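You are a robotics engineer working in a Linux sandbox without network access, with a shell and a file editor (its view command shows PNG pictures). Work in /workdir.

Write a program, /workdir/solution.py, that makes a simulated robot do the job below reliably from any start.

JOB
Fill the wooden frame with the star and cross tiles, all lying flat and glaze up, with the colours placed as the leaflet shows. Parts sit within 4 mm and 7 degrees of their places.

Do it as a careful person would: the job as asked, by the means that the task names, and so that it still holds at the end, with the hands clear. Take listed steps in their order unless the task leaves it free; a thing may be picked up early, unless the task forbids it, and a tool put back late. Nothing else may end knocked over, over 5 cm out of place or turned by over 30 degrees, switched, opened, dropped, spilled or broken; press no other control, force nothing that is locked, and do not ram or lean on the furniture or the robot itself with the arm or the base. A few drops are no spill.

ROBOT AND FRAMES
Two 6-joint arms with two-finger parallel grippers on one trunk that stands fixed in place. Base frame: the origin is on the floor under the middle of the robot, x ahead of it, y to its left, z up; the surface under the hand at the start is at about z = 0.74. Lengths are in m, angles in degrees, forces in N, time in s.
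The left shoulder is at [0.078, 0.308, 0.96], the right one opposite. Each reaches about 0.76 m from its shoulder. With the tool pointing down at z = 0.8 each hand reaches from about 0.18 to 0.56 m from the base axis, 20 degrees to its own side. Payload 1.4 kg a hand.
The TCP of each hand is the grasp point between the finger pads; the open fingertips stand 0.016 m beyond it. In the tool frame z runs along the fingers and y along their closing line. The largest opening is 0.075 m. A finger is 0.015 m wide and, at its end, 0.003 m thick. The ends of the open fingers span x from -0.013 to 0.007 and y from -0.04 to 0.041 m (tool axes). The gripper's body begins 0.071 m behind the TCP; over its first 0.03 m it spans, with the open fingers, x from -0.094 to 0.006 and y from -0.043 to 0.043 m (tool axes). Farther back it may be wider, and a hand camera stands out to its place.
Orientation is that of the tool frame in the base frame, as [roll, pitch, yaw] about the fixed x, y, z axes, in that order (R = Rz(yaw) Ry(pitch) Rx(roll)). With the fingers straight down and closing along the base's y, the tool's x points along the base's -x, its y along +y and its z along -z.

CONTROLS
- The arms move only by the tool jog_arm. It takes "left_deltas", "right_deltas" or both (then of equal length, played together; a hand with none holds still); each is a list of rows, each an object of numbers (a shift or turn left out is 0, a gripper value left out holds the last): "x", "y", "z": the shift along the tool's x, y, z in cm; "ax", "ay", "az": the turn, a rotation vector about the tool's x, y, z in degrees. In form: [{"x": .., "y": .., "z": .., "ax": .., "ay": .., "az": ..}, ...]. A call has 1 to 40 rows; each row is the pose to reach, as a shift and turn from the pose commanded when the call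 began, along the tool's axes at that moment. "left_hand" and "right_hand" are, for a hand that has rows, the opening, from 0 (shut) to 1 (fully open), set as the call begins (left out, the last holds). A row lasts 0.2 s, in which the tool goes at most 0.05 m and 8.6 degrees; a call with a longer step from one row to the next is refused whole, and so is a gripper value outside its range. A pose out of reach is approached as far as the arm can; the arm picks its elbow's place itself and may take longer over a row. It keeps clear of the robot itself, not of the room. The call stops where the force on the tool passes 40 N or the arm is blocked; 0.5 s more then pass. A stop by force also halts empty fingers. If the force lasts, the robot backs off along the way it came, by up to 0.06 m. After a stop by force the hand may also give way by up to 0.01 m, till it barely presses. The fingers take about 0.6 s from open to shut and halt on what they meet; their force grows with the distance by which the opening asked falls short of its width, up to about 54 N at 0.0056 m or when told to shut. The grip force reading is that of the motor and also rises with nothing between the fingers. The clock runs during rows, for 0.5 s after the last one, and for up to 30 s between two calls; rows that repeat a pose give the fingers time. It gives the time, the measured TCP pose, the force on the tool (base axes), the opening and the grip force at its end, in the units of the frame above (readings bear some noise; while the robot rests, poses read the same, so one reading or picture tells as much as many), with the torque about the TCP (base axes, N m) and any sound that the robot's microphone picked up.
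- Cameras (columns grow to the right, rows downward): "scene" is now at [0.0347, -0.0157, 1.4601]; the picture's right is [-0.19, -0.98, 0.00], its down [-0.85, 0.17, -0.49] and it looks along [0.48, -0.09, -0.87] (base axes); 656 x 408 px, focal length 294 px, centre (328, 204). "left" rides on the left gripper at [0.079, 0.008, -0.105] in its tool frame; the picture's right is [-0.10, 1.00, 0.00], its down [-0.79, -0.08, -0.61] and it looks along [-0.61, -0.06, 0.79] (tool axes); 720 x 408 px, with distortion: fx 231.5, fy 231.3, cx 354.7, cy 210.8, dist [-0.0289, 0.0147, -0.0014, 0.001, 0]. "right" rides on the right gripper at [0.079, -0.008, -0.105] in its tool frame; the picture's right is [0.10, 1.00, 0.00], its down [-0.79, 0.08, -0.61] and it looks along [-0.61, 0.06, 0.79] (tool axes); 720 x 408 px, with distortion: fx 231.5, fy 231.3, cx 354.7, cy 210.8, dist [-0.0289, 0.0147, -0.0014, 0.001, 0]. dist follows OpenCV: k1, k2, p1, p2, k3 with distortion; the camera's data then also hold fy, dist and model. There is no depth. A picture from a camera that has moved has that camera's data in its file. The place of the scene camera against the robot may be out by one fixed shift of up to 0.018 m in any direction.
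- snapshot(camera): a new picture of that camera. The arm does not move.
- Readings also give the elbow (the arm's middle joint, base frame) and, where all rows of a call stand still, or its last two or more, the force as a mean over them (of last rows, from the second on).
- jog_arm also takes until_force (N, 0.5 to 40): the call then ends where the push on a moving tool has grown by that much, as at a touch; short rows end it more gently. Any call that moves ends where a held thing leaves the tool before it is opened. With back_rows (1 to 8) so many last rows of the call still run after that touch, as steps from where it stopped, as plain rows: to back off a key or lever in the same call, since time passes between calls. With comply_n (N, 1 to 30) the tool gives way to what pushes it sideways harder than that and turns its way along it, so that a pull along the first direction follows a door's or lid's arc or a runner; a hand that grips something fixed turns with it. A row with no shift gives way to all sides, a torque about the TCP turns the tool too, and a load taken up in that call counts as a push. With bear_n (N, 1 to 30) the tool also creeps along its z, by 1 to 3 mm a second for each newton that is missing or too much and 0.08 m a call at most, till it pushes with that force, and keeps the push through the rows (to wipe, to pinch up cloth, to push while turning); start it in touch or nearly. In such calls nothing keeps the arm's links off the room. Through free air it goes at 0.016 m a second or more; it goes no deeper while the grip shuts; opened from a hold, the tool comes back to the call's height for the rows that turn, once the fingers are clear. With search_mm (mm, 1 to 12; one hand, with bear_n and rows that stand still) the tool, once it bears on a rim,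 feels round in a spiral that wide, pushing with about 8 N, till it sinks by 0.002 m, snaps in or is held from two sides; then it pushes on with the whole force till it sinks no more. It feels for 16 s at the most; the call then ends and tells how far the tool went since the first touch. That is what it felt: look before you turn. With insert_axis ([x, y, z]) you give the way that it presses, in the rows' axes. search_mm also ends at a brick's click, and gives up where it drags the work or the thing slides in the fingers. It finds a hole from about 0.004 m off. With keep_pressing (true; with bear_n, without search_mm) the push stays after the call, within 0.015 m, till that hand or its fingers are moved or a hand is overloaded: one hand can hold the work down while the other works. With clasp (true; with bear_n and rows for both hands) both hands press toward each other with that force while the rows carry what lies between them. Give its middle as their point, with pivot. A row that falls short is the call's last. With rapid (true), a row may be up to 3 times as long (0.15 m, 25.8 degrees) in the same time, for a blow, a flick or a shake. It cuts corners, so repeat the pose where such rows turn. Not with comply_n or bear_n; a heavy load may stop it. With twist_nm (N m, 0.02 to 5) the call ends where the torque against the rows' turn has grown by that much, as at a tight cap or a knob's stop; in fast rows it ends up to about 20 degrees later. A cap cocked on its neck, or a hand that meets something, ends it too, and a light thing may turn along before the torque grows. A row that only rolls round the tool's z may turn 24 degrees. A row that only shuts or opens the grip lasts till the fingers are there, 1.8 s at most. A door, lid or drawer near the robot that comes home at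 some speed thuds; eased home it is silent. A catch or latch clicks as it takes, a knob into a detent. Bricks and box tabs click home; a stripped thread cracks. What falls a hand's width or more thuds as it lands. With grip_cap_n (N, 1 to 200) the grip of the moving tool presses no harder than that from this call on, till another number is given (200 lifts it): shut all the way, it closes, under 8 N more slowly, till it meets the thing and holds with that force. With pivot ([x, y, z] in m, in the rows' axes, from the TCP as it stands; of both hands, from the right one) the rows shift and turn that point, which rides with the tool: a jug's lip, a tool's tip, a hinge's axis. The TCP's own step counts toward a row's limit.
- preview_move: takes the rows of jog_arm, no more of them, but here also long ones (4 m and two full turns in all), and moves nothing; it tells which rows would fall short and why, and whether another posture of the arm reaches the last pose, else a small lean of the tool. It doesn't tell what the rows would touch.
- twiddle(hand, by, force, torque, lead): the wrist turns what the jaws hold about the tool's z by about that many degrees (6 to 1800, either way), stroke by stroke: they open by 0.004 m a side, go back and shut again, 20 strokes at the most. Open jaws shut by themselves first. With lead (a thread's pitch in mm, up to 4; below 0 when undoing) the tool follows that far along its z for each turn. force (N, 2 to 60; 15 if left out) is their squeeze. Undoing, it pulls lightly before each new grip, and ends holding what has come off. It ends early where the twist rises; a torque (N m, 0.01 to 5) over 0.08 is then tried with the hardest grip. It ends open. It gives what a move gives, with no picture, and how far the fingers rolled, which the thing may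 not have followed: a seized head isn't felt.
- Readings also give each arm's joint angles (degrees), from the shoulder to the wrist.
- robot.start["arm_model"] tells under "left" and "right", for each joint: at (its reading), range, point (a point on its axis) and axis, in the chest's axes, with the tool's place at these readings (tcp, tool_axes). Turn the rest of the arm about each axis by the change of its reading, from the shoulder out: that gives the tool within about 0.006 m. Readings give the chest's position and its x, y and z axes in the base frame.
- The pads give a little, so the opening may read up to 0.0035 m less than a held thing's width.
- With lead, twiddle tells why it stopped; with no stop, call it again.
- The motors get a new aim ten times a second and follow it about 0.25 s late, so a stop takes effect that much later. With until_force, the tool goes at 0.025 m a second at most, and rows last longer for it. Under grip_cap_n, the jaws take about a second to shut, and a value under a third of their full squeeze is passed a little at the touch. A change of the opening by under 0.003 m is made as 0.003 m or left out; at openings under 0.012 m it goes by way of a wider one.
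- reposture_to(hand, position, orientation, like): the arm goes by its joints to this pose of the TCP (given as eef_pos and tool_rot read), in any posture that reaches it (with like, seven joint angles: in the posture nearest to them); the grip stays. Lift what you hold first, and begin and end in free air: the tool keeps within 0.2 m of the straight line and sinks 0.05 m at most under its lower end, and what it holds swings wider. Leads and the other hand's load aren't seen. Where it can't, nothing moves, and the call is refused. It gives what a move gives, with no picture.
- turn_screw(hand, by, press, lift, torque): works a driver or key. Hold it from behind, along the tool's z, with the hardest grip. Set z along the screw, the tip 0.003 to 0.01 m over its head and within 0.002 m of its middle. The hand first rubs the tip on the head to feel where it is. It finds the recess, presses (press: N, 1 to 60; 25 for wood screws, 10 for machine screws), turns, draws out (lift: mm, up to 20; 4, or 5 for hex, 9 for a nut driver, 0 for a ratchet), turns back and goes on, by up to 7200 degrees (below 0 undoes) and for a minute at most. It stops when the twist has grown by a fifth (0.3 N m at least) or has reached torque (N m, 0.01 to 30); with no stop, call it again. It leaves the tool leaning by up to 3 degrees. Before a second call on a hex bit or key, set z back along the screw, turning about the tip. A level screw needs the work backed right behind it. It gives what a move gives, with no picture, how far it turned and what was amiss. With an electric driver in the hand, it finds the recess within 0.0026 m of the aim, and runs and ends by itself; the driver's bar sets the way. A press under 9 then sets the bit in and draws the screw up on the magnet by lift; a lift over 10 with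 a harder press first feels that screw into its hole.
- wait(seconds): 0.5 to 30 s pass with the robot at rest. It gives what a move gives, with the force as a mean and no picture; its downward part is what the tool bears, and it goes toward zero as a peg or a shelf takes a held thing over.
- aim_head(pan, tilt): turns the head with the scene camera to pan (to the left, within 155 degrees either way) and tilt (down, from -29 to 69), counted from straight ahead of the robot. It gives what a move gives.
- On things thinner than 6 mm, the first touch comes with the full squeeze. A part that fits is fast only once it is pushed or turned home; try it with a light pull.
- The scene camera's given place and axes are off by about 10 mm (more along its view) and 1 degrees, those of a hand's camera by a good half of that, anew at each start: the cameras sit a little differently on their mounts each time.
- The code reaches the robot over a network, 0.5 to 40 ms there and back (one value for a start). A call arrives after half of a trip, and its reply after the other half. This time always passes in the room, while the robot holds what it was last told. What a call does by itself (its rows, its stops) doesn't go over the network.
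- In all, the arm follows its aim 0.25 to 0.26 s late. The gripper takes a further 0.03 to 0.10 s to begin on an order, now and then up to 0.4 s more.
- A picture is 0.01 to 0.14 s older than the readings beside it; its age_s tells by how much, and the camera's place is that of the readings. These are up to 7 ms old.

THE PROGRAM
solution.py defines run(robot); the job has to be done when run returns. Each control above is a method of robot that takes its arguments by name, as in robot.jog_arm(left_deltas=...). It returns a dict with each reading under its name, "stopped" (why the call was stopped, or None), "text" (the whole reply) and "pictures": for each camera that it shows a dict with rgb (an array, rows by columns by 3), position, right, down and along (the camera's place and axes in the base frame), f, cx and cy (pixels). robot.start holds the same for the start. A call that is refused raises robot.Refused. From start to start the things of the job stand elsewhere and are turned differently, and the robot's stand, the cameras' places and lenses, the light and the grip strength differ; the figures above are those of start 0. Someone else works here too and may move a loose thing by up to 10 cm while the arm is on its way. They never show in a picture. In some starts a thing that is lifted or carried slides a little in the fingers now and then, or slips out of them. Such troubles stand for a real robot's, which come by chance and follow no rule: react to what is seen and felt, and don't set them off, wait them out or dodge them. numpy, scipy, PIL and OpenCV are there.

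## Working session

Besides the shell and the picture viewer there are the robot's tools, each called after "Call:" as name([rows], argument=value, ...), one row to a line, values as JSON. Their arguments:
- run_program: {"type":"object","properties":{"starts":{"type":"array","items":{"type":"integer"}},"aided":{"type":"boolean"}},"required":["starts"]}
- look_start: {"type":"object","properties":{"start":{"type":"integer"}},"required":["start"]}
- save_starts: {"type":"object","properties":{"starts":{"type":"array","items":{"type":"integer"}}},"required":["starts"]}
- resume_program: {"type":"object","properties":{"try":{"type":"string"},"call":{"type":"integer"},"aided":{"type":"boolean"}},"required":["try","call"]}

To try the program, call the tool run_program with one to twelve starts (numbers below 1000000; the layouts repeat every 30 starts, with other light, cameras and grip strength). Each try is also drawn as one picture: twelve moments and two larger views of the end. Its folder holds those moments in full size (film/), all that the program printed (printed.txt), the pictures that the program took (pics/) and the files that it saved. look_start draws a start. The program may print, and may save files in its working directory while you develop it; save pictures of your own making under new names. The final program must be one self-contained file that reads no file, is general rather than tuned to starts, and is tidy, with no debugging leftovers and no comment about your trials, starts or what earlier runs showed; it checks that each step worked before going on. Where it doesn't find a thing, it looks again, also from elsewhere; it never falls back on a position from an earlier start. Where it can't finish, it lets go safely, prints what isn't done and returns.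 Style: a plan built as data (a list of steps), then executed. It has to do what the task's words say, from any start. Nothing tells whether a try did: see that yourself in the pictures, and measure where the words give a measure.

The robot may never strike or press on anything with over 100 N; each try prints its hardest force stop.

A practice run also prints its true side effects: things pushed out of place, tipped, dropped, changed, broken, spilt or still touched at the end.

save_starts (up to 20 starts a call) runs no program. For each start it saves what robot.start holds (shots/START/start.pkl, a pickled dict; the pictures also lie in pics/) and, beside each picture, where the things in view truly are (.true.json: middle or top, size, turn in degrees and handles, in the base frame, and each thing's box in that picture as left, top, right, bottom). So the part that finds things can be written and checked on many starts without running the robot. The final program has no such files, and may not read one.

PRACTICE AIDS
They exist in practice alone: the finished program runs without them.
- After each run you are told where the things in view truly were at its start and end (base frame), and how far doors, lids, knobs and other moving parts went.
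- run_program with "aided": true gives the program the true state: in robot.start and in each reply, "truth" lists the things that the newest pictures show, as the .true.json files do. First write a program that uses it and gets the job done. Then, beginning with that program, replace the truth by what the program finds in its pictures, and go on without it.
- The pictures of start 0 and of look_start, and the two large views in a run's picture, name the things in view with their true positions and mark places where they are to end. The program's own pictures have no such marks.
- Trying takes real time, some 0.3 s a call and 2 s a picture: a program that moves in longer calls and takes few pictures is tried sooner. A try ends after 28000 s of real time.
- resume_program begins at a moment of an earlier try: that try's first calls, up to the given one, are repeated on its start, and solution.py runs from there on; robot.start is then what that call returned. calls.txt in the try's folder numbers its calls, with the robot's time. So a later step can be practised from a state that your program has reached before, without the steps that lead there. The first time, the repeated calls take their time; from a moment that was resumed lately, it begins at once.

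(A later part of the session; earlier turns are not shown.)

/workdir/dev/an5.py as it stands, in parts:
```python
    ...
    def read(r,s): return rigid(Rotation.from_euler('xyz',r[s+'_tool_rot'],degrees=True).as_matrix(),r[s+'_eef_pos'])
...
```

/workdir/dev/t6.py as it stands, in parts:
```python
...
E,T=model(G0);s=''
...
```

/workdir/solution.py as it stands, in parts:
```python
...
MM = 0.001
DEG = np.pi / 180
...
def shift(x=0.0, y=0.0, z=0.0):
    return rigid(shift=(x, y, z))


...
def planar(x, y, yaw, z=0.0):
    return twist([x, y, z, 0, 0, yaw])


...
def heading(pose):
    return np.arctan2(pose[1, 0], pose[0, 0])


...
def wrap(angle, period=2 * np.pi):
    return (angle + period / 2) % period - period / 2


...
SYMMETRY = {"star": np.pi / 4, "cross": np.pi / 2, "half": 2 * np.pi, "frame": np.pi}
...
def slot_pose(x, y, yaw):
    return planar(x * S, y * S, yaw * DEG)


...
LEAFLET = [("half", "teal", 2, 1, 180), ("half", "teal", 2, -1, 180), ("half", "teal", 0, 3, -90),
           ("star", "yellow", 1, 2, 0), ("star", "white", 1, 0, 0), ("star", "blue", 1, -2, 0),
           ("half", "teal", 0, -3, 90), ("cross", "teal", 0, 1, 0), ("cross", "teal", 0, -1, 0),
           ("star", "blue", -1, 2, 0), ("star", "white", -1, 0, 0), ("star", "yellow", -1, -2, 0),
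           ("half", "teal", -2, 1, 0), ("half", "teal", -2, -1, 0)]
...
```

Call:
run_program(starts=[200,201,202,203,204,205,206,207,208,209,210,211])

```text
start 200: the program ran to its end; ended at 1000 s after 650 calls; force stops 0; side effects: none; picture: runs/044_start200/film.png
truly, at the start (base frame, m): tile frame middle [0.499, -0.136, 0.757], turned -80.0 degrees; blue star tile middle [0.363, 0.113, 0.754], turned -97.0 degrees; yellow star tile middle [0.459, 0.189, 0.754], turned -71.0 degrees; cross tile middle [0.548, 0.131, 0.754], turned -77.0 degrees; yellow star tile middle [0.374, 0.2, 0.754], turned -58.0 degrees; white star tile middle [0.447, 0.102, 0.754], turned -45.0 degrees; white star tile middle [0.47, 0.277, 0.754], turned -84.0 degrees; blue star tile middle [0.386, 0.288, 0.754], turned -32.0 degrees; half cross tile middle [0.406, -0.388, 0.754], turned -85.0 degrees; cross tile middle [0.57, -0.432, 0.754], turned -100.0 degrees; half cross tile middle [0.405, -0.568, 0.754], turned -98.0 degrees; half cross tile middle [0.405, -0.474, 0.754], turned -20.0 degrees; half cross tile middle [0.456, -0.565, 0.754], turned 85.0 degrees; half cross tile middle [0.467, -0.481, 0.754], turned 100.0 degrees; half cross tile middle [0.472, -0.396, 0.754], turned 175.0 degrees; left tile tray middle [0.506, 0.183, 0.747], turned -97.0 degrees
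truly, at the end (base frame, m): tile frame middle [0.332, -0.09, 0.757], turned -106.0 degrees; blue star tile middle [0.346, -0.161, 0.766], turned -151.0 degrees; yellow star tile middle [0.285, -0.143, 0.766], turned -151.0 degrees; cross tile middle [0.342, -0.06, 0.766], turned -106.0 degrees; yellow star tile middle [0.381, -0.038, 0.766], turned -61.0 degrees; white star tile middle [0.302, -0.082, 0.766], turned -61.0 degrees; white star tile middle [0.364, -0.099, 0.766], turned -106.0 degrees; blue star tile middle [0.319, -0.021, 0.766], turned -62.0 degrees; half cross tile middle [0.311, -0.167, 0.766], turned -16.0 degrees; cross tile middle [0.324, -0.121, 0.766], turned -17.0 degrees; half cross tile middle [0.37, -0.135, 0.766], turned 74.0 degrees; half cross tile middle [0.388, -0.074, 0.766], turned 74.0 degrees; half cross tile middle [0.279, -0.109, 0.766], turned -106.0 degrees; half cross tile middle [0.295, -0.047, 0.766], turned -106.0 degrees; half cross tile middle [0.354, -0.014, 0.766], turned 164.0 degrees; right tile tray middle [0.528, -0.478, 0.747], turned -90.0 degrees
Setback in pull_frame(): the frame is not in the hand
Setback in pull_frame(): the frame is not in the hand

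start 201: the program ran to its end; ended at 1054 s after 630 calls; force stops 0; side effects: none; picture: runs/044_start201/film.png
truly, at the start (base frame, m): tile frame middle [0.456, 0.024, 0.757], turned -105.0 degrees; blue star tile middle [0.386, 0.266, 0.754], turned -92.0 degrees; yellow star tile middle [0.475, 0.351, 0.754], turned -66.0 degrees; cross tile middle [0.569, 0.301, 0.754], turned -72.0 degrees; yellow star tile middle [0.39, 0.354, 0.754], turned -53.0 degrees; white star tile middle [0.471, 0.263, 0.754], turned -40.0 degrees; white star tile middle [0.478, 0.439, 0.754], turned -79.0 degrees; blue star tile middle [0.393, 0.442, 0.754], turned -27.0 degrees; half cross tile middle [0.396, -0.203, 0.754], turned -87.0 degrees; cross tile middle [0.559, -0.251, 0.754], turned -102.0 degrees; half cross tile middle [0.391, -0.383, 0.754], turned -100.0 degrees; half cross tile middle [0.393, -0.289, 0.754], turned -22.0 degrees; half cross tile middle [0.442, -0.381, 0.754], turned 83.0 degrees; half cross tile middle [0.455, -0.298, 0.754], turned 98.0 degrees; half cross tile middle [0.462, -0.213, 0.754], turned 173.0 degrees; left tile tray middle [0.523, 0.349, 0.747], turned -92.0 degrees
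truly, at the end (base frame, m): tile frame middle [0.37, 0.015, 0.757], turned -97.0 degrees; blue star tile middle [0.347, 0.083, 0.766], turned -97.0 degrees; yellow star tile middle [0.41, 0.075, 0.766], turned -97.0 degrees; cross tile middle [0.368, -0.017, 0.766], turned -98.0 degrees; yellow star tile middle [0.332, -0.045, 0.766], turned -96.0 degrees; white star tile middle [0.403, 0.011, 0.766], turned -52.0 degrees; white star tile middle [0.339, 0.019, 0.766], turned -143.0 degrees; blue star tile middle [0.395, -0.052, 0.766], turned -97.0 degrees; half cross tile middle [0.362, -0.064, 0.766], turned -7.0 degrees; cross tile middle [0.375, 0.047, 0.766], turned -96.0 degrees; half cross tile middle [0.414, -0.022, 0.766], turned 83.0 degrees; half cross tile middle [0.422, 0.042, 0.766], turned 83.0 degrees; half cross tile middle [0.32, -0.012, 0.766], turned -96.0 degrees; half cross tile middle [0.327, 0.054, 0.766], turned -97.0 degrees; half cross tile middle [0.38, 0.095, 0.766], turned 173.0 degrees; yellow t-shirt middle [0.351, -0.609, 0.773], its own corners (two of the hem, then the upper outer ends) [[0.287, -0.604, 0.741], [0.325, -0.614, 0.741], [0.376, -0.702, 0.741], [0.301, -0.53, 0.741]], the middle of its top edge [0.448, -0.625, 0.741], 22% lying open

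start 202: the program ran to its end; ended at 931 s after 571 calls; force stops 1, the hardest at 40 N; side effects: none; picture: runs/044_start202/film.png
truly, at the start (base frame, m): tile frame middle [0.505, 0.048, 0.757], turned -67.0 degrees; blue star tile middle [0.387, 0.282, 0.754], turned -87.0 degrees; yellow star tile middle [0.468, 0.374, 0.754], turned -61.0 degrees; cross tile middle [0.566, 0.332, 0.754], turned -67.0 degrees; yellow star tile middle [0.383, 0.37, 0.754], turned -48.0 degrees; white star tile middle [0.472, 0.285, 0.754], turned -35.0 degrees; white star tile middle [0.464, 0.462, 0.754], turned -74.0 degrees; blue star tile middle [0.379, 0.458, 0.754], turned -22.0 degrees; half cross tile middle [0.376, -0.17, 0.754], turned -83.0 degrees; cross tile middle [0.542, -0.208, 0.754], turned -98.0 degrees; half cross tile middle [0.382, -0.351, 0.754], turned -96.0 degrees; half cross tile middle [0.378, -0.256, 0.754], turned -18.0 degrees; half cross tile middle [0.433, -0.345, 0.754], turned 87.0 degrees; half cross tile middle [0.441, -0.261, 0.754], turned 102.0 degrees; half cross tile middle [0.442, -0.176, 0.754], turned 177.0 degrees; right tile tray middle [0.501, -0.256, 0.747], turned -88.0 degrees
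truly, at the end (base frame, m): tile frame middle [0.379, 0.015, 0.757], turned -95.0 degrees; blue star tile middle [0.406, -0.052, 0.766], turned -95.0 degrees; yellow star tile middle [0.343, -0.047, 0.766], turned -95.0 degrees; cross tile middle [0.377, -0.018, 0.766], turned -96.0 degrees; yellow star tile middle [0.417, 0.076, 0.766], turned -95.0 degrees; white star tile middle [0.412, 0.012, 0.766], turned -49.0 degrees; white star tile middle [0.348, 0.016, 0.766], turned -140.0 degrees; blue star tile middle [0.353, 0.082, 0.766], turned -95.0 degrees; half cross tile middle [0.335, 0.05, 0.766], turned -95.0 degrees; cross tile middle [0.382, 0.048, 0.766], turned -93.0 degrees; half cross tile middle [0.425, -0.02, 0.766], turned 85.0 degrees; half cross tile middle [0.43, 0.042, 0.766], turned 85.0 degrees; half cross tile middle [0.373, -0.065, 0.766], turned -5.0 degrees; half cross tile middle [0.33, -0.014, 0.766], turned -95.0 degrees; half cross tile middle [0.385, 0.095, 0.766], turned 175.0 degrees; yellow t-shirt middle [0.352, -0.559, 0.773], its own corners (two of the hem, then the upper outer ends) [[0.287, -0.554, 0.741], [0.325, -0.563, 0.741], [0.376, -0.652, 0.741], [0.302, -0.48, 0.741]], the middle of its top edge [0.448, -0.575, 0.741], 22% lying open
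Setback in lay('half', 'teal', 0, -3, 90): things have changed about the tile

start 203: the program ran to its end; ended at 944 s after 581 calls; force stops 1, the hardest at 40 N; side effects: none; picture: runs/044_start203/film.png
truly, at the start (base frame, m): tile frame middle [0.494, -0.015, 0.757], turned -82.0 degrees; blue star tile middle [0.411, 0.185, 0.754], turned -85.0 degrees; yellow star tile middle [0.488, 0.28, 0.754], turned -59.0 degrees; cross tile middle [0.588, 0.242, 0.754], turned -65.0 degrees; yellow star tile middle [0.404, 0.273, 0.754], turned -46.0 degrees; white star tile middle [0.496, 0.192, 0.754], turned -33.0 degrees; white star tile middle [0.481, 0.368, 0.754], turned -72.0 degrees; blue star tile middle [0.396, 0.361, 0.754], turned -20.0 degrees; half cross tile middle [0.397, -0.234, 0.754], turned -92.0 degrees; cross tile middle [0.554, -0.298, 0.754], turned -107.0 degrees; half cross tile middle [0.374, -0.413, 0.754], turned -105.0 degrees; half cross tile middle [0.386, -0.319, 0.754], turned -27.0 degrees; half cross tile middle [0.425, -0.416, 0.754], turned 78.0 degrees; half cross tile middle [0.446, -0.334, 0.754], turned 93.0 degrees; half cross tile middle [0.461, -0.25, 0.754], turned 168.0 degrees; left tile tray middle [0.536, 0.284, 0.747], turned -85.0 degrees
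truly, at the end (base frame, m): tile frame middle [0.372, 0.0, 0.757], turned -98.0 degrees; blue star tile middle [0.396, -0.067, 0.766], turned -97.0 degrees; yellow star tile middle [0.332, -0.06, 0.766], turned -143.0 degrees; cross tile middle [0.368, -0.032, 0.766], turned -97.0 degrees; yellow star tile middle [0.413, 0.06, 0.766], turned -53.0 degrees; white star tile middle [0.341, 0.004, 0.766], turned -53.0 degrees; white star tile middle [0.404, -0.004, 0.766], turned -98.0 degrees; blue star tile middle [0.349, 0.067, 0.766], turned -53.0 degrees; half cross tile middle [0.361, -0.08, 0.766], turned -8.0 degrees; cross tile middle [0.376, 0.032, 0.766], turned -97.0 degrees; half cross tile middle [0.416, -0.037, 0.766], turned 83.0 degrees; half cross tile middle [0.424, 0.025, 0.766], turned 82.0 degrees; half cross tile middle [0.322, -0.026, 0.766], turned -98.0 degrees; half cross tile middle [0.329, 0.038, 0.766], turned -98.0 degrees; half cross tile middle [0.382, 0.079, 0.766], turned 173.0 degrees; yellow t-shirt middle [0.351, -0.659, 0.773], its own corners (two of the hem, then the upper outer ends) [[0.287, -0.654, 0.741], [0.325, -0.664, 0.741], [0.376, -0.752, 0.741], [0.301, -0.58, 0.741]], the middle of its top edge [0.448, -0.675, 0.741], 22% lying open
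Setback in lay('half', 'teal', -2, 1, 0): things have changed about the tile

start 204: the program ran to its end; ended at 1218 s after 759 calls; force stops 0; side effects: none; picture: runs/044_start204/film.png
truly, at the start (base frame, m): tile frame middle [0.616, -0.014, 0.757], turned -96.0 degrees; blue star tile middle [0.471, 0.18, 0.754], turned -85.0 degrees; yellow star tile middle [0.548, 0.276, 0.754], turned -59.0 degrees; cross tile middle [0.648, 0.238, 0.754], turned -65.0 degrees; yellow star tile middle [0.463, 0.268, 0.754], turned -46.0 degrees; white star tile middle [0.556, 0.188, 0.754], turned -33.0 degrees; white star tile middle [0.54, 0.364, 0.754], turned -72.0 degrees; blue star tile middle [0.456, 0.356, 0.754], turned -20.0 degrees; half cross tile middle [0.49, -0.264, 0.754], turned -83.0 degrees; cross tile middle [0.656, -0.3, 0.754], turned -98.0 degrees; half cross tile middle [0.497, -0.444, 0.754], turned -96.0 degrees; half cross tile middle [0.493, -0.35, 0.754], turned -18.0 degrees; half cross tile middle [0.548, -0.438, 0.754], turned 87.0 degrees; half cross tile middle [0.555, -0.354, 0.754], turned 102.0 degrees; half cross tile middle [0.556, -0.269, 0.754], turned 177.0 degrees; yellow t-shirt middle [0.451, -0.659, 0.773], its own corners (two of the hem, then the upper outer ends) [[0.387, -0.654, 0.741], [0.425, -0.664, 0.741], [0.476, -0.752, 0.741], [0.401, -0.58, 0.741]], the middle of its top edge [0.548, -0.675, 0.741], 22% lying open
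truly, at the end (base frame, m): tile frame middle [0.351, -0.005, 0.757], turned -100.0 degrees; blue star tile middle [0.332, 0.063, 0.766], turned -100.0 degrees; yellow star tile middle [0.308, -0.061, 0.766], turned -101.0 degrees; cross tile middle [0.346, -0.036, 0.766], turned -11.0 degrees; yellow star tile middle [0.394, 0.052, 0.766], turned -100.0 degrees; white star tile middle [0.321, 0.001, 0.766], turned -56.0 degrees; white star tile middle [0.382, -0.011, 0.766], turned -100.0 degrees; blue star tile middle [0.371, -0.074, 0.766], turned -56.0 degrees; half cross tile middle [0.337, -0.085, 0.766], turned -11.0 degrees; cross tile middle [0.358, 0.026, 0.766], turned -11.0 degrees; half cross tile middle [0.393, -0.046, 0.766], turned 78.0 degrees; half cross tile middle [0.405, 0.018, 0.766], turned 80.0 degrees; half cross tile middle [0.311, 0.035, 0.766], turned -100.0 degrees; half cross tile middle [0.299, -0.027, 0.766], turned -101.0 degrees; half cross tile middle [0.365, 0.073, 0.766], turned 170.0 degrees; yellow t-shirt middle [0.451, -0.659, 0.773], its own corners (two of the hem, then the upper outer ends) [[0.387, -0.654, 0.741], [0.425, -0.664, 0.741], [0.476, -0.752, 0.741], [0.401, -0.58, 0.741]], the middle of its top edge [0.548, -0.675, 0.741], 22% lying open
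Setback in pull_frame(): the frame is not in the hand
Setback in lay('cross', 'teal', 0, -1, 0): the tile is not in the hand

start 205: the program ran to its end; ended at 1677 s after 966 calls; force stops 0; side effects: none; picture: runs/044_start205/film.png
truly, at the start (base frame, m): tile frame middle [0.575, -0.059, 0.757], turned -68.0 degrees; blue star tile middle [0.457, 0.196, 0.754], turned -95.0 degrees; yellow star tile middle [0.55, 0.277, 0.754], turned -69.0 degrees; cross tile middle [0.641, 0.222, 0.754], turned -75.0 degrees; yellow star tile middle [0.465, 0.284, 0.754], turned -56.0 degrees; white star tile middle [0.542, 0.189, 0.754], turned -43.0 degrees; white star tile middle [0.557, 0.365, 0.754], turned -82.0 degrees; blue star tile middle [0.473, 0.372, 0.754], turned -30.0 degrees; half cross tile middle [0.5, -0.284, 0.754], turned -84.0 degrees; cross tile middle [0.665, -0.324, 0.754], turned -99.0 degrees; half cross tile middle [0.504, -0.464, 0.754], turned -97.0 degrees; half cross tile middle [0.502, -0.37, 0.754], turned -19.0 degrees; half cross tile middle [0.555, -0.46, 0.754], turned 86.0 degrees; half cross tile middle [0.564, -0.375, 0.754], turned 101.0 degrees; half cross tile middle [0.566, -0.291, 0.754], turned 176.0 degrees; right tile tray middle [0.624, -0.371, 0.747], turned -89.0 degrees
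truly, at the end (base frame, m): tile frame middle [0.383, 0.002, 0.757], turned -99.0 degrees; blue star tile middle [0.405, -0.067, 0.766], turned -99.0 degrees; yellow star tile middle [0.341, -0.057, 0.766], turned -99.0 degrees; cross tile middle [0.388, 0.033, 0.766], turned -101.0 degrees; yellow star tile middle [0.424, 0.059, 0.766], turned -101.0 degrees; white star tile middle [0.414, -0.004, 0.766], turned -53.0 degrees; white star tile middle [0.351, 0.006, 0.766], turned -99.0 degrees; blue star tile middle [0.361, 0.071, 0.766], turned -54.0 degrees; half cross tile middle [0.426, -0.038, 0.766], turned 81.0 degrees; cross tile middle [0.377, -0.031, 0.766], turned -99.0 degrees; half cross tile middle [0.37, -0.077, 0.766], turned -9.0 degrees; half cross tile middle [0.436, 0.024, 0.766], turned 81.0 degrees; half cross tile middle [0.341, 0.04, 0.766], turned -98.0 degrees; half cross tile middle [0.331, -0.023, 0.766], turned -99.0 degrees; half cross tile middle [0.394, 0.08, 0.766], turned 171.0 degrees; yellow t-shirt middle [0.451, -0.659, 0.773], its own corners (two of the hem, then the upper outer ends) [[0.387, -0.654, 0.741], [0.425, -0.664, 0.741], [0.476, -0.752, 0.741], [0.401, -0.58, 0.741]], the middle of its top edge [0.548, -0.675, 0.741], 22% lying open
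Setback in lay('half', 'teal', 2, 1, 180): the tile does not lie flat
Setback in lay('cross', 'teal', 0, 1, 0): the arm was stopped on its way
Setback in lay('cross', 'teal', 0, -1, 0): the arm was stopped on its way
Setback in lay('star', 'white', -1, 0, 0): the tile is not in the hand

start 206: the program ran to its end; ended at 938 s after 603 calls; force stops 0; side effects: none; picture: runs/044_start206/film.png
truly, at the start (base frame, m): tile frame middle [0.499, 0.053, 0.757], turned -70.0 degrees; blue star tile middle [0.412, 0.283, 0.754], turned -88.0 degrees; yellow star tile middle [0.494, 0.374, 0.754], turned -62.0 degrees; cross tile middle [0.592, 0.33, 0.754], turned -68.0 degrees; yellow star tile middle [0.409, 0.371, 0.754], turned -49.0 degrees; white star tile middle [0.497, 0.285, 0.754], turned -36.0 degrees; white star tile middle [0.492, 0.462, 0.754], turned -75.0 degrees; blue star tile middle [0.407, 0.46, 0.754], turned -23.0 degrees; half cross tile middle [0.381, -0.158, 0.754], turned -90.0 degrees; cross tile middle [0.541, -0.216, 0.754], turned -105.0 degrees; half cross tile middle [0.366, -0.338, 0.754], turned -103.0 degrees; half cross tile middle [0.374, -0.244, 0.754], turned -25.0 degrees; half cross tile middle [0.417, -0.339, 0.754], turned 80.0 degrees; half cross tile middle [0.435, -0.256, 0.754], turned 95.0 degrees; half cross tile middle [0.446, -0.172, 0.754], turned 170.0 degrees; right tile tray middle [0.495, -0.258, 0.747], turned -95.0 degrees
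truly, at the end (base frame, m): tile frame middle [0.366, 0.028, 0.757], turned -97.0 degrees; blue star tile middle [0.39, -0.038, 0.766], turned -98.0 degrees; yellow star tile middle [0.407, 0.088, 0.766], turned -98.0 degrees; cross tile middle [0.362, -0.003, 0.766], turned -97.0 degrees; yellow star tile middle [0.327, -0.032, 0.766], turned -97.0 degrees; white star tile middle [0.399, 0.024, 0.766], turned -53.0 degrees; white star tile middle [0.335, 0.032, 0.766], turned -142.0 degrees; blue star tile middle [0.343, 0.096, 0.766], turned -97.0 degrees; half cross tile middle [0.324, 0.065, 0.766], turned -97.0 degrees; cross tile middle [0.37, 0.06, 0.766], turned -97.0 degrees; half cross tile middle [0.357, -0.051, 0.766], turned -7.0 degrees; half cross tile middle [0.418, 0.053, 0.766], turned 83.0 degrees; half cross tile middle [0.41, -0.009, 0.766], turned 82.0 degrees; half cross tile middle [0.315, 0.002, 0.766], turned -97.0 degrees; half cross tile middle [0.376, 0.108, 0.766], turned 173.0 degrees; yellow t-shirt middle [0.351, -0.559, 0.773], its own corners (two of the hem, then the upper outer ends) [[0.287, -0.554, 0.741], [0.325, -0.564, 0.741], [0.376, -0.652, 0.741], [0.301, -0.48, 0.741]], the middle of its top edge [0.448, -0.575, 0.741], 22% lying open

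start 207: the program ran to its end; ended at 937 s after 583 calls; force stops 0; side effects: none; picture: runs/044_start207/film.png
truly, at the start (base frame, m): tile frame middle [0.487, -0.09, 0.757], turned -90.0 degrees; blue star tile middle [0.397, 0.136, 0.754], turned -91.0 degrees; yellow star tile middle [0.483, 0.222, 0.754], turned -65.0 degrees; cross tile middle [0.578, 0.174, 0.754], turned -71.0 degrees; yellow star tile middle [0.398, 0.224, 0.754], turned -52.0 degrees; white star tile middle [0.482, 0.134, 0.754], turned -39.0 degrees; white star tile middle [0.485, 0.311, 0.754], turned -78.0 degrees; blue star tile middle [0.4, 0.312, 0.754], turned -26.0 degrees; half cross tile middle [0.393, -0.323, 0.754], turned -85.0 degrees; cross tile middle [0.557, -0.367, 0.754], turned -100.0 degrees; half cross tile middle [0.393, -0.503, 0.754], turned -98.0 degrees; half cross tile middle [0.393, -0.409, 0.754], turned -20.0 degrees; half cross tile middle [0.444, -0.5, 0.754], turned 85.0 degrees; half cross tile middle [0.455, -0.416, 0.754], turned 100.0 degrees; half cross tile middle [0.459, -0.331, 0.754], turned 175.0 degrees; right tile tray middle [0.515, -0.413, 0.747], turned -90.0 degrees
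truly, at the end (base frame, m): tile frame middle [0.353, -0.053, 0.757], turned -98.0 degrees; blue star tile middle [0.375, -0.121, 0.766], turned -142.0 degrees; yellow star tile middle [0.312, -0.112, 0.766], turned -143.0 degrees; cross tile middle [0.348, -0.085, 0.766], turned -98.0 degrees; yellow star tile middle [0.394, 0.005, 0.766], turned -53.0 degrees; white star tile middle [0.385, -0.058, 0.766], turned -99.0 degrees; white star tile middle [0.322, -0.047, 0.766], turned -98.0 degrees; blue star tile middle [0.331, 0.015, 0.766], turned -53.0 degrees; half cross tile middle [0.341, -0.133, 0.766], turned -8.0 degrees; cross tile middle [0.358, -0.021, 0.766], turned -99.0 degrees; half cross tile middle [0.397, -0.092, 0.766], turned 82.0 degrees; half cross tile middle [0.406, -0.03, 0.766], turned 82.0 degrees; half cross tile middle [0.302, -0.079, 0.766], turned -98.0 degrees; half cross tile middle [0.31, -0.014, 0.766], turned -98.0 degrees; half cross tile middle [0.364, 0.026, 0.766], turned 172.0 degrees; yellow t-shirt middle [0.351, -0.709, 0.773], its own corners (two of the hem, then the upper outer ends) [[0.287, -0.704, 0.741], [0.325, -0.714, 0.741], [0.376, -0.802, 0.741], [0.301, -0.63, 0.741]], the middle of its top edge [0.448, -0.725, 0.741], 22% lying open
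Setback in lay('star', 'white', 1, 0, 0): the tile is not where it was

start 208: the program ran to its end; ended at 960 s after 614 calls; force stops 0; side effects: none; picture: runs/044_start208/film.png
truly, at the start (base frame, m): tile frame middle [0.462, -0.013, 0.757], turned -104.0 degrees; blue star tile middle [0.375, 0.268, 0.754], turned -101.0 degrees; yellow star tile middle [0.476, 0.337, 0.754], turned -75.0 degrees; cross tile middle [0.561, 0.273, 0.754], turned -81.0 degrees; yellow star tile middle [0.392, 0.354, 0.754], turned -62.0 degrees; white star tile middle [0.458, 0.251, 0.754], turned -49.0 degrees; white star tile middle [0.493, 0.424, 0.754], turned -88.0 degrees; blue star tile middle [0.41, 0.441, 0.754], turned -36.0 degrees; half cross tile middle [0.388, -0.231, 0.754], turned -84.0 degrees; cross tile middle [0.553, -0.27, 0.754], turned -99.0 degrees; half cross tile middle [0.391, -0.411, 0.754], turned -97.0 degrees; half cross tile middle [0.389, -0.316, 0.754], turned -19.0 degrees; half cross tile middle [0.442, -0.406, 0.754], turned 86.0 degrees; half cross tile middle [0.451, -0.322, 0.754], turned 101.0 degrees; half cross tile middle [0.454, -0.237, 0.754], turned 176.0 degrees; left tile tray middle [0.523, 0.328, 0.747], turned -101.0 degrees
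truly, at the end (base frame, m): tile frame middle [0.371, 0.003, 0.757], turned -98.0 degrees; blue star tile middle [0.348, 0.071, 0.766], turned -143.0 degrees; yellow star tile middle [0.332, -0.056, 0.766], turned -142.0 degrees; cross tile middle [0.368, -0.028, 0.766], turned -98.0 degrees; yellow star tile middle [0.412, 0.062, 0.766], turned -98.0 degrees; white star tile middle [0.404, -0.001, 0.766], turned -53.0 degrees; white star tile middle [0.34, 0.007, 0.766], turned -142.0 degrees; blue star tile middle [0.395, -0.064, 0.766], turned -98.0 degrees; half cross tile middle [0.361, -0.076, 0.766], turned -8.0 degrees; cross tile middle [0.376, 0.035, 0.766], turned -98.0 degrees; half cross tile middle [0.415, -0.035, 0.766], turned 82.0 degrees; half cross tile middle [0.424, 0.028, 0.766], turned 82.0 degrees; half cross tile middle [0.32, -0.023, 0.766], turned -98.0 degrees; half cross tile middle [0.329, 0.04, 0.766], turned -97.0 degrees; half cross tile middle [0.383, 0.083, 0.766], turned 172.0 degrees; yellow t-shirt middle [0.351, -0.609, 0.773], its own corners (two of the hem, then the upper outer ends) [[0.287, -0.604, 0.741], [0.325, -0.614, 0.741], [0.376, -0.702, 0.741], [0.301, -0.53, 0.741]], the middle of its top edge [0.448, -0.625, 0.741], 22% lying open
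Setback in lay('cross', 'teal', 0, -1, 0): things have changed about the tile

start 209: the program ran to its end; ended at 930 s after 564 calls; force stops 0; side effects: none; picture: runs/044_start209/film.png
truly, at the start (base frame, m): tile frame middle [0.464, -0.027, 0.757], turned -83.0 degrees; blue star tile middle [0.382, 0.235, 0.754], turned -97.0 degrees; yellow star tile middle [0.477, 0.313, 0.754], turned -71.0 degrees; cross tile middle [0.567, 0.255, 0.754], turned -77.0 degrees; yellow star tile middle [0.393, 0.323, 0.754], turned -58.0 degrees; white star tile middle [0.467, 0.225, 0.754], turned -45.0 degrees; white star tile middle [0.487, 0.4, 0.754], turned -84.0 degrees; blue star tile middle [0.403, 0.41, 0.754], turned -32.0 degrees; half cross tile middle [0.39, -0.268, 0.754], turned -88.0 degrees; cross tile middle [0.552, -0.32, 0.754], turned -103.0 degrees; half cross tile middle [0.381, -0.448, 0.754], turned -101.0 degrees; half cross tile middle [0.386, -0.354, 0.754], turned -23.0 degrees; half cross tile middle [0.433, -0.447, 0.754], turned 82.0 degrees; half cross tile middle [0.447, -0.364, 0.754], turned 97.0 degrees; half cross tile middle [0.455, -0.279, 0.754], turned 172.0 degrees; yellow t-shirt middle [0.351, -0.659, 0.773], its own corners (two of the hem, then the upper outer ends) [[0.287, -0.654, 0.741], [0.325, -0.664, 0.741], [0.376, -0.752, 0.741], [0.301, -0.58, 0.741]], the middle of its top edge [0.448, -0.675, 0.741], 22% lying open
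truly, at the end (base frame, m): tile frame middle [0.365, -0.006, 0.757], turned -98.0 degrees; blue star tile middle [0.343, 0.061, 0.766], turned -99.0 degrees; yellow star tile middle [0.325, -0.065, 0.766], turned -98.0 degrees; cross tile middle [0.361, -0.038, 0.766], turned -99.0 degrees; yellow star tile middle [0.406, 0.053, 0.766], turned -98.0 degrees; white star tile middle [0.397, -0.011, 0.766], turned -53.0 degrees; white star tile middle [0.334, -0.002, 0.766], turned -144.0 degrees; blue star tile middle [0.388, -0.074, 0.766], turned -98.0 degrees; half cross tile middle [0.313, -0.032, 0.766], turned -100.0 degrees; cross tile middle [0.37, 0.025, 0.766], turned -97.0 degrees; half cross tile middle [0.408, -0.045, 0.766], turned 81.0 degrees; half cross tile middle [0.417, 0.018, 0.766], turned 82.0 degrees; half cross tile middle [0.354, -0.085, 0.766], turned -8.0 degrees; half cross tile middle [0.323, 0.032, 0.766], turned -98.0 degrees; half cross tile middle [0.377, 0.073, 0.766], turned 173.0 degrees; yellow t-shirt middle [0.351, -0.659, 0.773], its own corners (two of the hem, then the upper outer ends) [[0.287, -0.654, 0.741], [0.325, -0.664, 0.741], [0.376, -0.752, 0.741], [0.301, -0.58, 0.741]], the middle of its top edge [0.448, -0.675, 0.741], 22% lying open

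start 210: the program ran to its end; ended at 950 s after 580 calls; force stops 0; side effects: none; picture: runs/044_start210/film.png
truly, at the start (base frame, m): tile frame middle [0.462, -0.073, 0.757], turned -75.0 degrees; blue star tile middle [0.384, 0.134, 0.754], turned -91.0 degrees; yellow star tile middle [0.47, 0.22, 0.754], turned -65.0 degrees; cross tile middle [0.565, 0.172, 0.754], turned -71.0 degrees; yellow star tile middle [0.385, 0.222, 0.754], turned -52.0 degrees; white star tile middle [0.469, 0.132, 0.754], turned -39.0 degrees; white star tile middle [0.472, 0.309, 0.754], turned -78.0 degrees; blue star tile middle [0.387, 0.31, 0.754], turned -26.0 degrees; half cross tile middle [0.396, -0.322, 0.754], turned -83.0 degrees; cross tile middle [0.562, -0.359, 0.754], turned -98.0 degrees; half cross tile middle [0.404, -0.502, 0.754], turned -96.0 degrees; half cross tile middle [0.399, -0.408, 0.754], turned -18.0 degrees; half cross tile middle [0.455, -0.497, 0.754], turned 87.0 degrees; half cross tile middle [0.461, -0.412, 0.754], turned 102.0 degrees; half cross tile middle [0.462, -0.327, 0.754], turned 177.0 degrees; right tile tray middle [0.522, -0.407, 0.747], turned -88.0 degrees
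truly, at the end (base frame, m): tile frame middle [0.349, -0.086, 0.757], turned -88.0 degrees; blue star tile middle [0.382, -0.149, 0.766], turned -133.0 degrees; yellow star tile middle [0.318, -0.15, 0.766], turned -133.0 degrees; cross tile middle [0.35, -0.118, 0.766], turned -89.0 degrees; yellow star tile middle [0.378, -0.021, 0.766], turned -91.0 degrees; white star tile middle [0.317, -0.087, 0.766], turned -89.0 degrees; white star tile middle [0.381, -0.086, 0.766], turned -134.0 degrees; blue star tile middle [0.315, -0.022, 0.766], turned -89.0 degrees; half cross tile middle [0.351, -0.166, 0.766], turned 2.0 degrees; cross tile middle [0.347, -0.055, 0.766], turned -88.0 degrees; half cross tile middle [0.398, -0.117, 0.766], turned 92.0 degrees; half cross tile middle [0.396, -0.053, 0.766], turned 92.0 degrees; half cross tile middle [0.301, -0.119, 0.766], turned -89.0 degrees; half cross tile middle [0.3, -0.054, 0.766], turned -89.0 degrees; half cross tile middle [0.346, -0.005, 0.766], turned -178.0 degrees; yellow t-shirt middle [0.351, -0.709, 0.773], its own corners (two of the hem, then the upper outer ends) [[0.287, -0.704, 0.741], [0.325, -0.714, 0.741], [0.376, -0.802, 0.741], [0.301, -0.63, 0.741]], the middle of its top edge [0.448, -0.725, 0.741], 22% lying open

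start 211: the program ran to its end; ended at 887 s after 558 calls; force stops 0; side effects: none; picture: runs/044_start211/film.png
truly, at the start (base frame, m): tile frame middle [0.453, -0.017, 0.757], turned -104.0 degrees; blue star tile middle [0.386, 0.251, 0.754], turned -92.0 degrees; yellow star tile middle [0.475, 0.335, 0.754], turned -66.0 degrees; cross tile middle [0.569, 0.285, 0.754], turned -72.0 degrees; yellow star tile middle [0.39, 0.339, 0.754], turned -53.0 degrees; white star tile middle [0.471, 0.247, 0.754], turned -40.0 degrees; white star tile middle [0.478, 0.424, 0.754], turned -79.0 degrees; blue star tile middle [0.393, 0.427, 0.754], turned -27.0 degrees; half cross tile middle [0.408, -0.218, 0.754], turned -85.0 degrees; cross tile middle [0.572, -0.262, 0.754], turned -100.0 degrees; half cross tile middle [0.408, -0.399, 0.754], turned -98.0 degrees; half cross tile middle [0.407, -0.304, 0.754], turned -20.0 degrees; half cross tile middle [0.459, -0.395, 0.754], turned 85.0 degrees; half cross tile middle [0.469, -0.311, 0.754], turned 100.0 degrees; half cross tile middle [0.474, -0.226, 0.754], turned 175.0 degrees; right tile tray middle [0.53, -0.308, 0.747], turned -90.0 degrees
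truly, at the end (base frame, m): tile frame middle [0.368, -0.002, 0.757], turned -97.0 degrees; blue star tile middle [0.393, -0.068, 0.766], turned -96.0 degrees; yellow star tile middle [0.328, -0.062, 0.766], turned -142.0 degrees; cross tile middle [0.364, -0.034, 0.766], turned -96.0 degrees; yellow star tile middle [0.408, 0.057, 0.766], turned -97.0 degrees; white star tile middle [0.398, -0.005, 0.766], turned -52.0 degrees; white star tile middle [0.336, 0.002, 0.766], turned -141.0 degrees; blue star tile middle [0.343, 0.066, 0.766], turned -96.0 degrees; half cross tile middle [0.358, -0.082, 0.766], turned -7.0 degrees; cross tile middle [0.371, 0.03, 0.766], turned -97.0 degrees; half cross tile middle [0.412, -0.039, 0.766], turned 83.0 degrees; half cross tile middle [0.42, 0.024, 0.766], turned 83.0 degrees; half cross tile middle [0.316, -0.028, 0.766], turned -97.0 degrees; half cross tile middle [0.325, 0.036, 0.766], turned -96.0 degrees; half cross tile middle [0.376, 0.078, 0.766], turned 173.0 degrees; yellow t-shirt middle [0.351, -0.609, 0.773], its own corners (two of the hem, then the upper outer ends) [[0.287, -0.604, 0.741], [0.325, -0.614, 0.741], [0.376, -0.702, 0.741], [0.301, -0.53, 0.741]], the middle of its top edge [0.448, -0.625, 0.741], 22% lying open
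```

```bash
cd /workdir; ls runs/044_start205 | head; ls runs/044_start205/film; cat runs/044_start205/printed.txt; cat dev/final.py; diff <(cat src/*.py) solution.py && echo same; grep -n "stopped\|Stopped" runs/044_start205/calls.txt | head; sed -n 1,5p runs/044_start205/calls.txt | cut -c1-250
```

```text
calls.txt
film
film.png
pics
printed.txt
solution.py
00_0s.png
01_39s.png
02_92s.png
03_162s.png
04_273s.png
05_429s.png
06_664s.png
07_808s.png
08_1000s.png
09_1239s.png
10_1415s.png
11_1677s.png
Setback in lay('half', 'teal', 2, 1, 180): the tile does not lie flat
Setback in lay('cross', 'teal', 0, 1, 0): the arm was stopped on its way
Setback in lay('cross', 'teal', 0, -1, 0): the arm was stopped on its way
Setback in lay('star', 'white', -1, 0, 0): the tile is not in the hand
# final.py run: errors of the tiles at the end, from the last truth in the log
exec(open('/workdir/dev/lib.py').read())
for d in sorted(glob.glob(f'/workdir/runs/{sys.argv[1]}*')):
    L,F=pickle.load(open(d+'/log.pkl','rb'));T=[l[2]['truth'] for l in L if len([t for t in l[2].get('truth') or [] if 'star' in t['name'] or 'cross' in t['name'] or t['name']=='tile frame'])==15][-1]
    fr=[t for t in T if t['name']=='tile frame'][0];f=planar(*fr['centre'][:2],wrap((fr['yaw']+90)*DEG,np.pi),FRAME_TOP);e=[]
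    for kind,colour,*place in LEAFLET:
        name={'half':'half cross tile','cross':'cross tile'}.get(kind,colour+' star tile');g=f@slot_pose(*place)@shift(15.9*MM*(kind=='half'))
        y=min((t for t in T if t['name']==name),key=lambda t:norm(t['centre']-g[:3,3]))
        e.append([norm(np.array(y['centre'][:2])-g[:2,3])*1e3,abs(y['centre'][2]-.766)*1e3,abs(wrap(y['yaw']*DEG+np.pi/2-heading(g),SYMMETRY[kind] if kind!='half' else np.pi))/DEG,y['tilt']])
    print(d.split('/')[-1],np.max(e,0))
same
1 0.8 s reposture_to
2 1.5 s reposture_to
3 3.4 s jog_arm
4 6.0 s jog_arm
5 7.1 s aim_head
```

View /workdir/runs/044_start205/film.png

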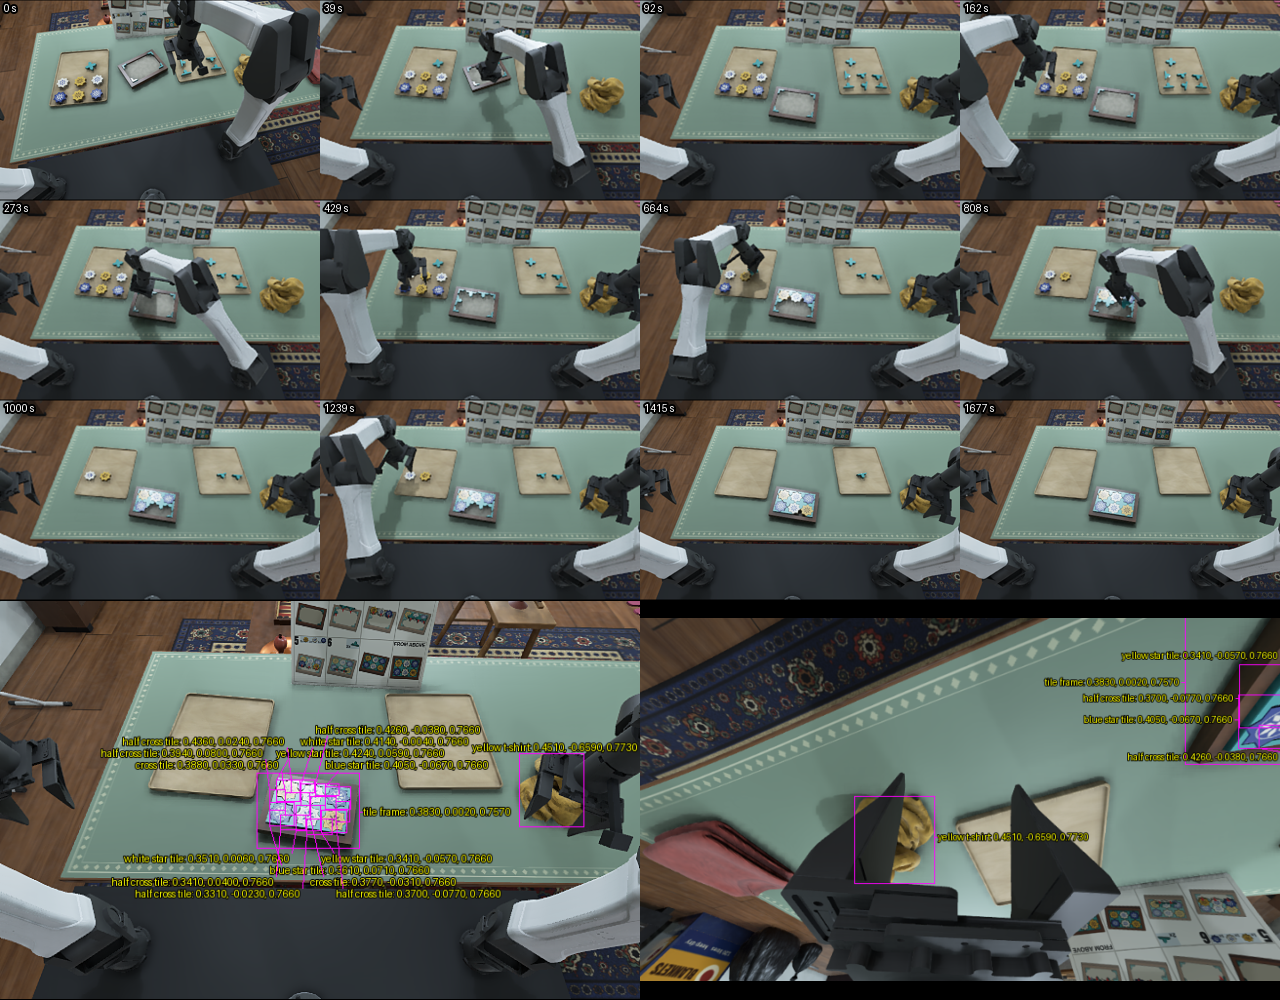

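```bash
cd /workdir; cat > dev/ends044.txt <<'EOF'
200 F .332 -.09 -106; b .346 -.161 -151; y .285 -.143 -151; c .342 -.06 -106; y .381 -.038 -61; w .302 -.082 -61; w .364 -.099 -106; b .319 -.021 -62; h .311 -.167 -16; c .324 -.121 -17; h .37 -.135 74; h .388 -.074 74; h .279 -.109 -106; h .295 -.047 -106; h .354 -.014 164
201 F .37 .015 -97; b .347 .083 -97; y .41 .075 -97; c .368 -.017 -98; y .332 -.045 -96; w .403 .011 -52; w .339 .019 -143; b .395 -.052 -97; h .362 -.064 -7; c .375 .047 -96; h .414 -.022 83; h .422 .042 83; h .32 -.012 -96; h .327 .054 -97; h .38 .095 173
202 F .379 .015 -95; b .406 -.052 -95; y .343 -.047 -95; c .377 -.018 -96; y .417 .076 -95; w .412 .012 -49; w .348 .016 -140; b .353 .082 -95; h .335 .05 -95; c .382 .048 -93; h .425 -.02 85; h .43 .042 85; h .373 -.065 -5; h .33 -.014 -95; h .385 .095 175
203 F .372 0 -98; b .396 -.067 -97; y .332 -.06 -143; c .368 -.032 -97; y .413 .06 -53; w .341 .004 -53; w .404 -.004 -98; b .349 .067 -53; h .361 -.08 -8; c .376 .032 -97; h .416 -.037 83; h .424 .025 82; h .322 -.026 -98; h .329 .038 -98; h .382 .079 173
204 F .351 -.005 -100; b .332 .063 -100; y .308 -.061 -101; c .346 -.036 -11; y .394 .052 -100; w .321 .001 -56; w .382 -.011 -100; b .371 -.074 -56; h .337 -.085 -11; c .358 .026 -11; h .393 -.046 78; h .405 .018 80; h .311 .035 -100; h .299 -.027 -101; h .365 .073 170
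205 F .383 .002 -99; b .405 -.067 -99; y .341 -.057 -99; c .388 .033 -101; y .424 .059 -101; w .414 -.004 -53; w .351 .006 -99; b .361 .071 -54; h .426 -.038 81; c .377 -.031 -99; h .37 -.077 -9; h .436 .024 81; h .341 .04 -98; h .331 -.023 -99; h .394 .08 171
206 F .366 .028 -97; b .39 -.038 -98; y .407 .088 -98; c .362 -.003 -97; y .327 -.032 -97; w .399 .024 -53; w .335 .032 -142; b .343 .096 -97; h .324 .065 -97; c .37 .06 -97; h .357 -.051 -7; h .418 .053 83; h .41 -.009 82; h .315 .002 -97; h .376 .108 173
207 F .353 -.053 -98; b .375 -.121 -142; y .312 -.112 -143; c .348 -.085 -98; y .394 .005 -53; w .385 -.058 -99; w .322 -.047 -98; b .331 .015 -53; h .341 -.133 -8; c .358 -.021 -99; h .397 -.092 82; h .406 -.03 82; h .302 -.079 -98; h .31 -.014 -98; h .364 .026 172
208 F .371 .003 -98; b .348 .071 -143; y .332 -.056 -142; c .368 -.028 -98; y .412 .062 -98; w .404 -.001 -53; w .34 .007 -142; b .395 -.064 -98; h .361 -.076 -8; c .376 .035 -98; h .415 -.035 82; h .424 .028 82; h .32 -.023 -98; h .329 .04 -97; h .383 .083 172
209 F .365 -.006 -98; b .343 .061 -99; y .325 -.065 -98; c .361 -.038 -99; y .406 .053 -98; w .397 -.011 -53; w .334 -.002 -144; b .388 -.074 -98; h .313 -.032 -100; c .37 .025 -97; h .408 -.045 81; h .417 .018 82; h .354 -.085 -8; h .323 .032 -98; h .377 .073 173
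210 F .349 -.086 -88; b .382 -.149 -133; y .318 -.15 -133; c .35 -.118 -89; y .378 -.021 -91; w .317 -.087 -89; w .381 -.086 -134; b .315 -.022 -89; h .351 -.166 2; c .347 -.055 -88; h .398 -.117 92; h .396 -.053 92; h .301 -.119 -89; h .3 -.054 -89; h .346 -.005 -178
211 F .368 -.002 -97; b .393 -.068 -96; y .328 -.062 -142; c .364 -.034 -96; y .408 .057 -97; w .398 -.005 -52; w .336 .002 -141; b .343 .066 -96; h .358 -.082 -7; c .371 .03 -97; h .412 -.039 83; h .42 .024 83; h .316 -.028 -97; h .325 .036 -96; h .376 .078 173
EOF
cat > dev/ends.py <<'EOF'
import sys
exec(open('/workdir/solution.py').read())
for line in open(sys.argv[1]):
    n,rest=line.split(' ',1);T=[p.split() for p in rest.split(';')];T=[(t[0],*map(float,t[1:])) for t in T]
    f=planar(T[0][1],T[0][2],wrap((T[0][3]+90)*DEG,np.pi));e=[];used=set()
    for kind,colour,*place in LEAFLET:
        key=colour[0] if kind=='star' else kind[0];g=f@slot_pose(*place)@shift(15.9*MM*(kind=='half'))
        y=min((t for t in T if t[0]==key),key=lambda t:norm(np.array(t[1:3])-g[:2,3]));used.add(y)
        e.append([norm(np.array(y[1:3])-g[:2,3])*1e3,abs(wrap(y[3]*DEG+np.pi/2-heading(g),SYMMETRY[kind]))/DEG])
    print(n,len(used),np.max(e,0).round(1))
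EOF
python3 dev/ends.py dev/ends044.txt; ls runs/044_start205/pics | wc -l; ls start0/pics
```

```text
200 14 [2.7 1. ]
201 14 [2.1 1. ]
202 14 [2.3 2. ]
203 14 [2.5 1. ]
204 14 [2. 2.]
205 14 [2.2 2. ]
206 14 [2.2 1. ]
207 14 [2.2 1. ]
208 14 [2. 1.]
209 14 [1.5 2. ]
210 14 [1.7 3. ]
211 14 [2.1 1. ]
790
000_left.json
000_left.png
000_right.json
000_right.png
000_scene.json
000_scene.png
```

```bash
cd /workdir; ls runs/044_start211/pics | head -40; ls dev | sed -n 100,200p | tr '\n' ' '; ls shots | tr '\n' ' '
```

```text
000_left.json
000_left.png
000_right.json
000_right.png
000_scene.json
000_scene.png
007_scene.json
007_scene.png
012_left.json
012_left.png
014_left.json
014_left.png
015_left.json
015_left.png
022_right.json
022_right.png
024_right.json
024_right.png
025_right.json
025_right.png
029_scene.json
029_scene.png
033_right.json
033_right.png
035_right.json
035_right.png
037_right.json
037_right.png
040_right.json
040_right.png
042_right.json
042_right.png
044_right.json
044_right.png
046_right.json
046_right.png
049_right.json
049_right.png
051_right.json
051_right.png
t47.py t48.py t49.py t5.py t50.pkl t50.py t51.py t52.py t53.py t54.py t6.py t7.py t8.py t9.py vis0.py x1.py x10.py x2.py x3.py x4.py x5.py x5s.py x6.py x7.py x8.py x9.py 0 1 10 11 12 13 14 15 16 17 18 19 2 20 21 22 23 24 25 26 27 28 29 3 4 5 6 7 8 9 
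```

Call:
look_start(start=211)

```text
clock: 0.0
left_eef_pos: [0.3125, 0.113, 0.9636]
left_tool_rot: [-179.1, 0.0, 179.4]
left_ft_force: [-0.9, -0.3, -1.5]
left_ft_torque: [0.01, -0.01, -0.04]
left_opening: 0.075
left_grasp_force: 0.2
left_joint angles: [32.0, 16.9, 0.0, 88.9, 73.8, 89.3, 31.4]
left_elbow: [0.142, 0.2489, 1.2131]
right_eef_pos: [0.3093, -0.1214, 0.9633]
right_tool_rot: [179.3, 0.0, -179.5]
right_ft_force: [0.7, -0.4, 1.0]
right_ft_torque: [-0.03, -0.02, -0.02]
right_opening: 0.075
right_grasp_force: 0.1
right_joint angles: [31.1, 15.4, 0.0, 90.9, 73.3, 89.4, 30.6]
right_elbow: [0.1368, -0.254, 1.215]
chest position: [-0.0, 0.0001, 0.9598]
chest axes: [[1.0, -0.0004, 0.0], [0.0004, 1.0, 0.0], [0.0, 0.0, 1.0]]
head pan, tilt: [7.5, 59.4]
pictures: runs/045_start211/pics/000_scene.png, runs/045_start211/pics/000_right.png, runs/045_start211/pics/000_left.png
```

```bash
cd /workdir; rm -f dev/a.png; python3 - <<'EOF'
from PIL import Image
import glob
a=Image.open('runs/044_start211/pics/029_scene.png').convert('RGB')
fs=sorted(glob.glob('runs/044_start211/film/*.png'))
b=Image.open(fs[-1]).convert('RGB'); print(a.size,b.size)
A=a.crop((220,0,460,110)).resize((1200,550),Image.LANCZOS)
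w,h=b.size
B=b.crop((int(w*0.40),int(h*0.40),int(w*0.60),int(h*0.68))).resize((600,525),Image.LANCZOS)
o=Image.new('RGB',(1200,1075));o.paste(A,(0,0));o.paste(B,(300,550));o.save('dev/a.png')
EOF
```

```text
(656, 408) (640, 400)
```

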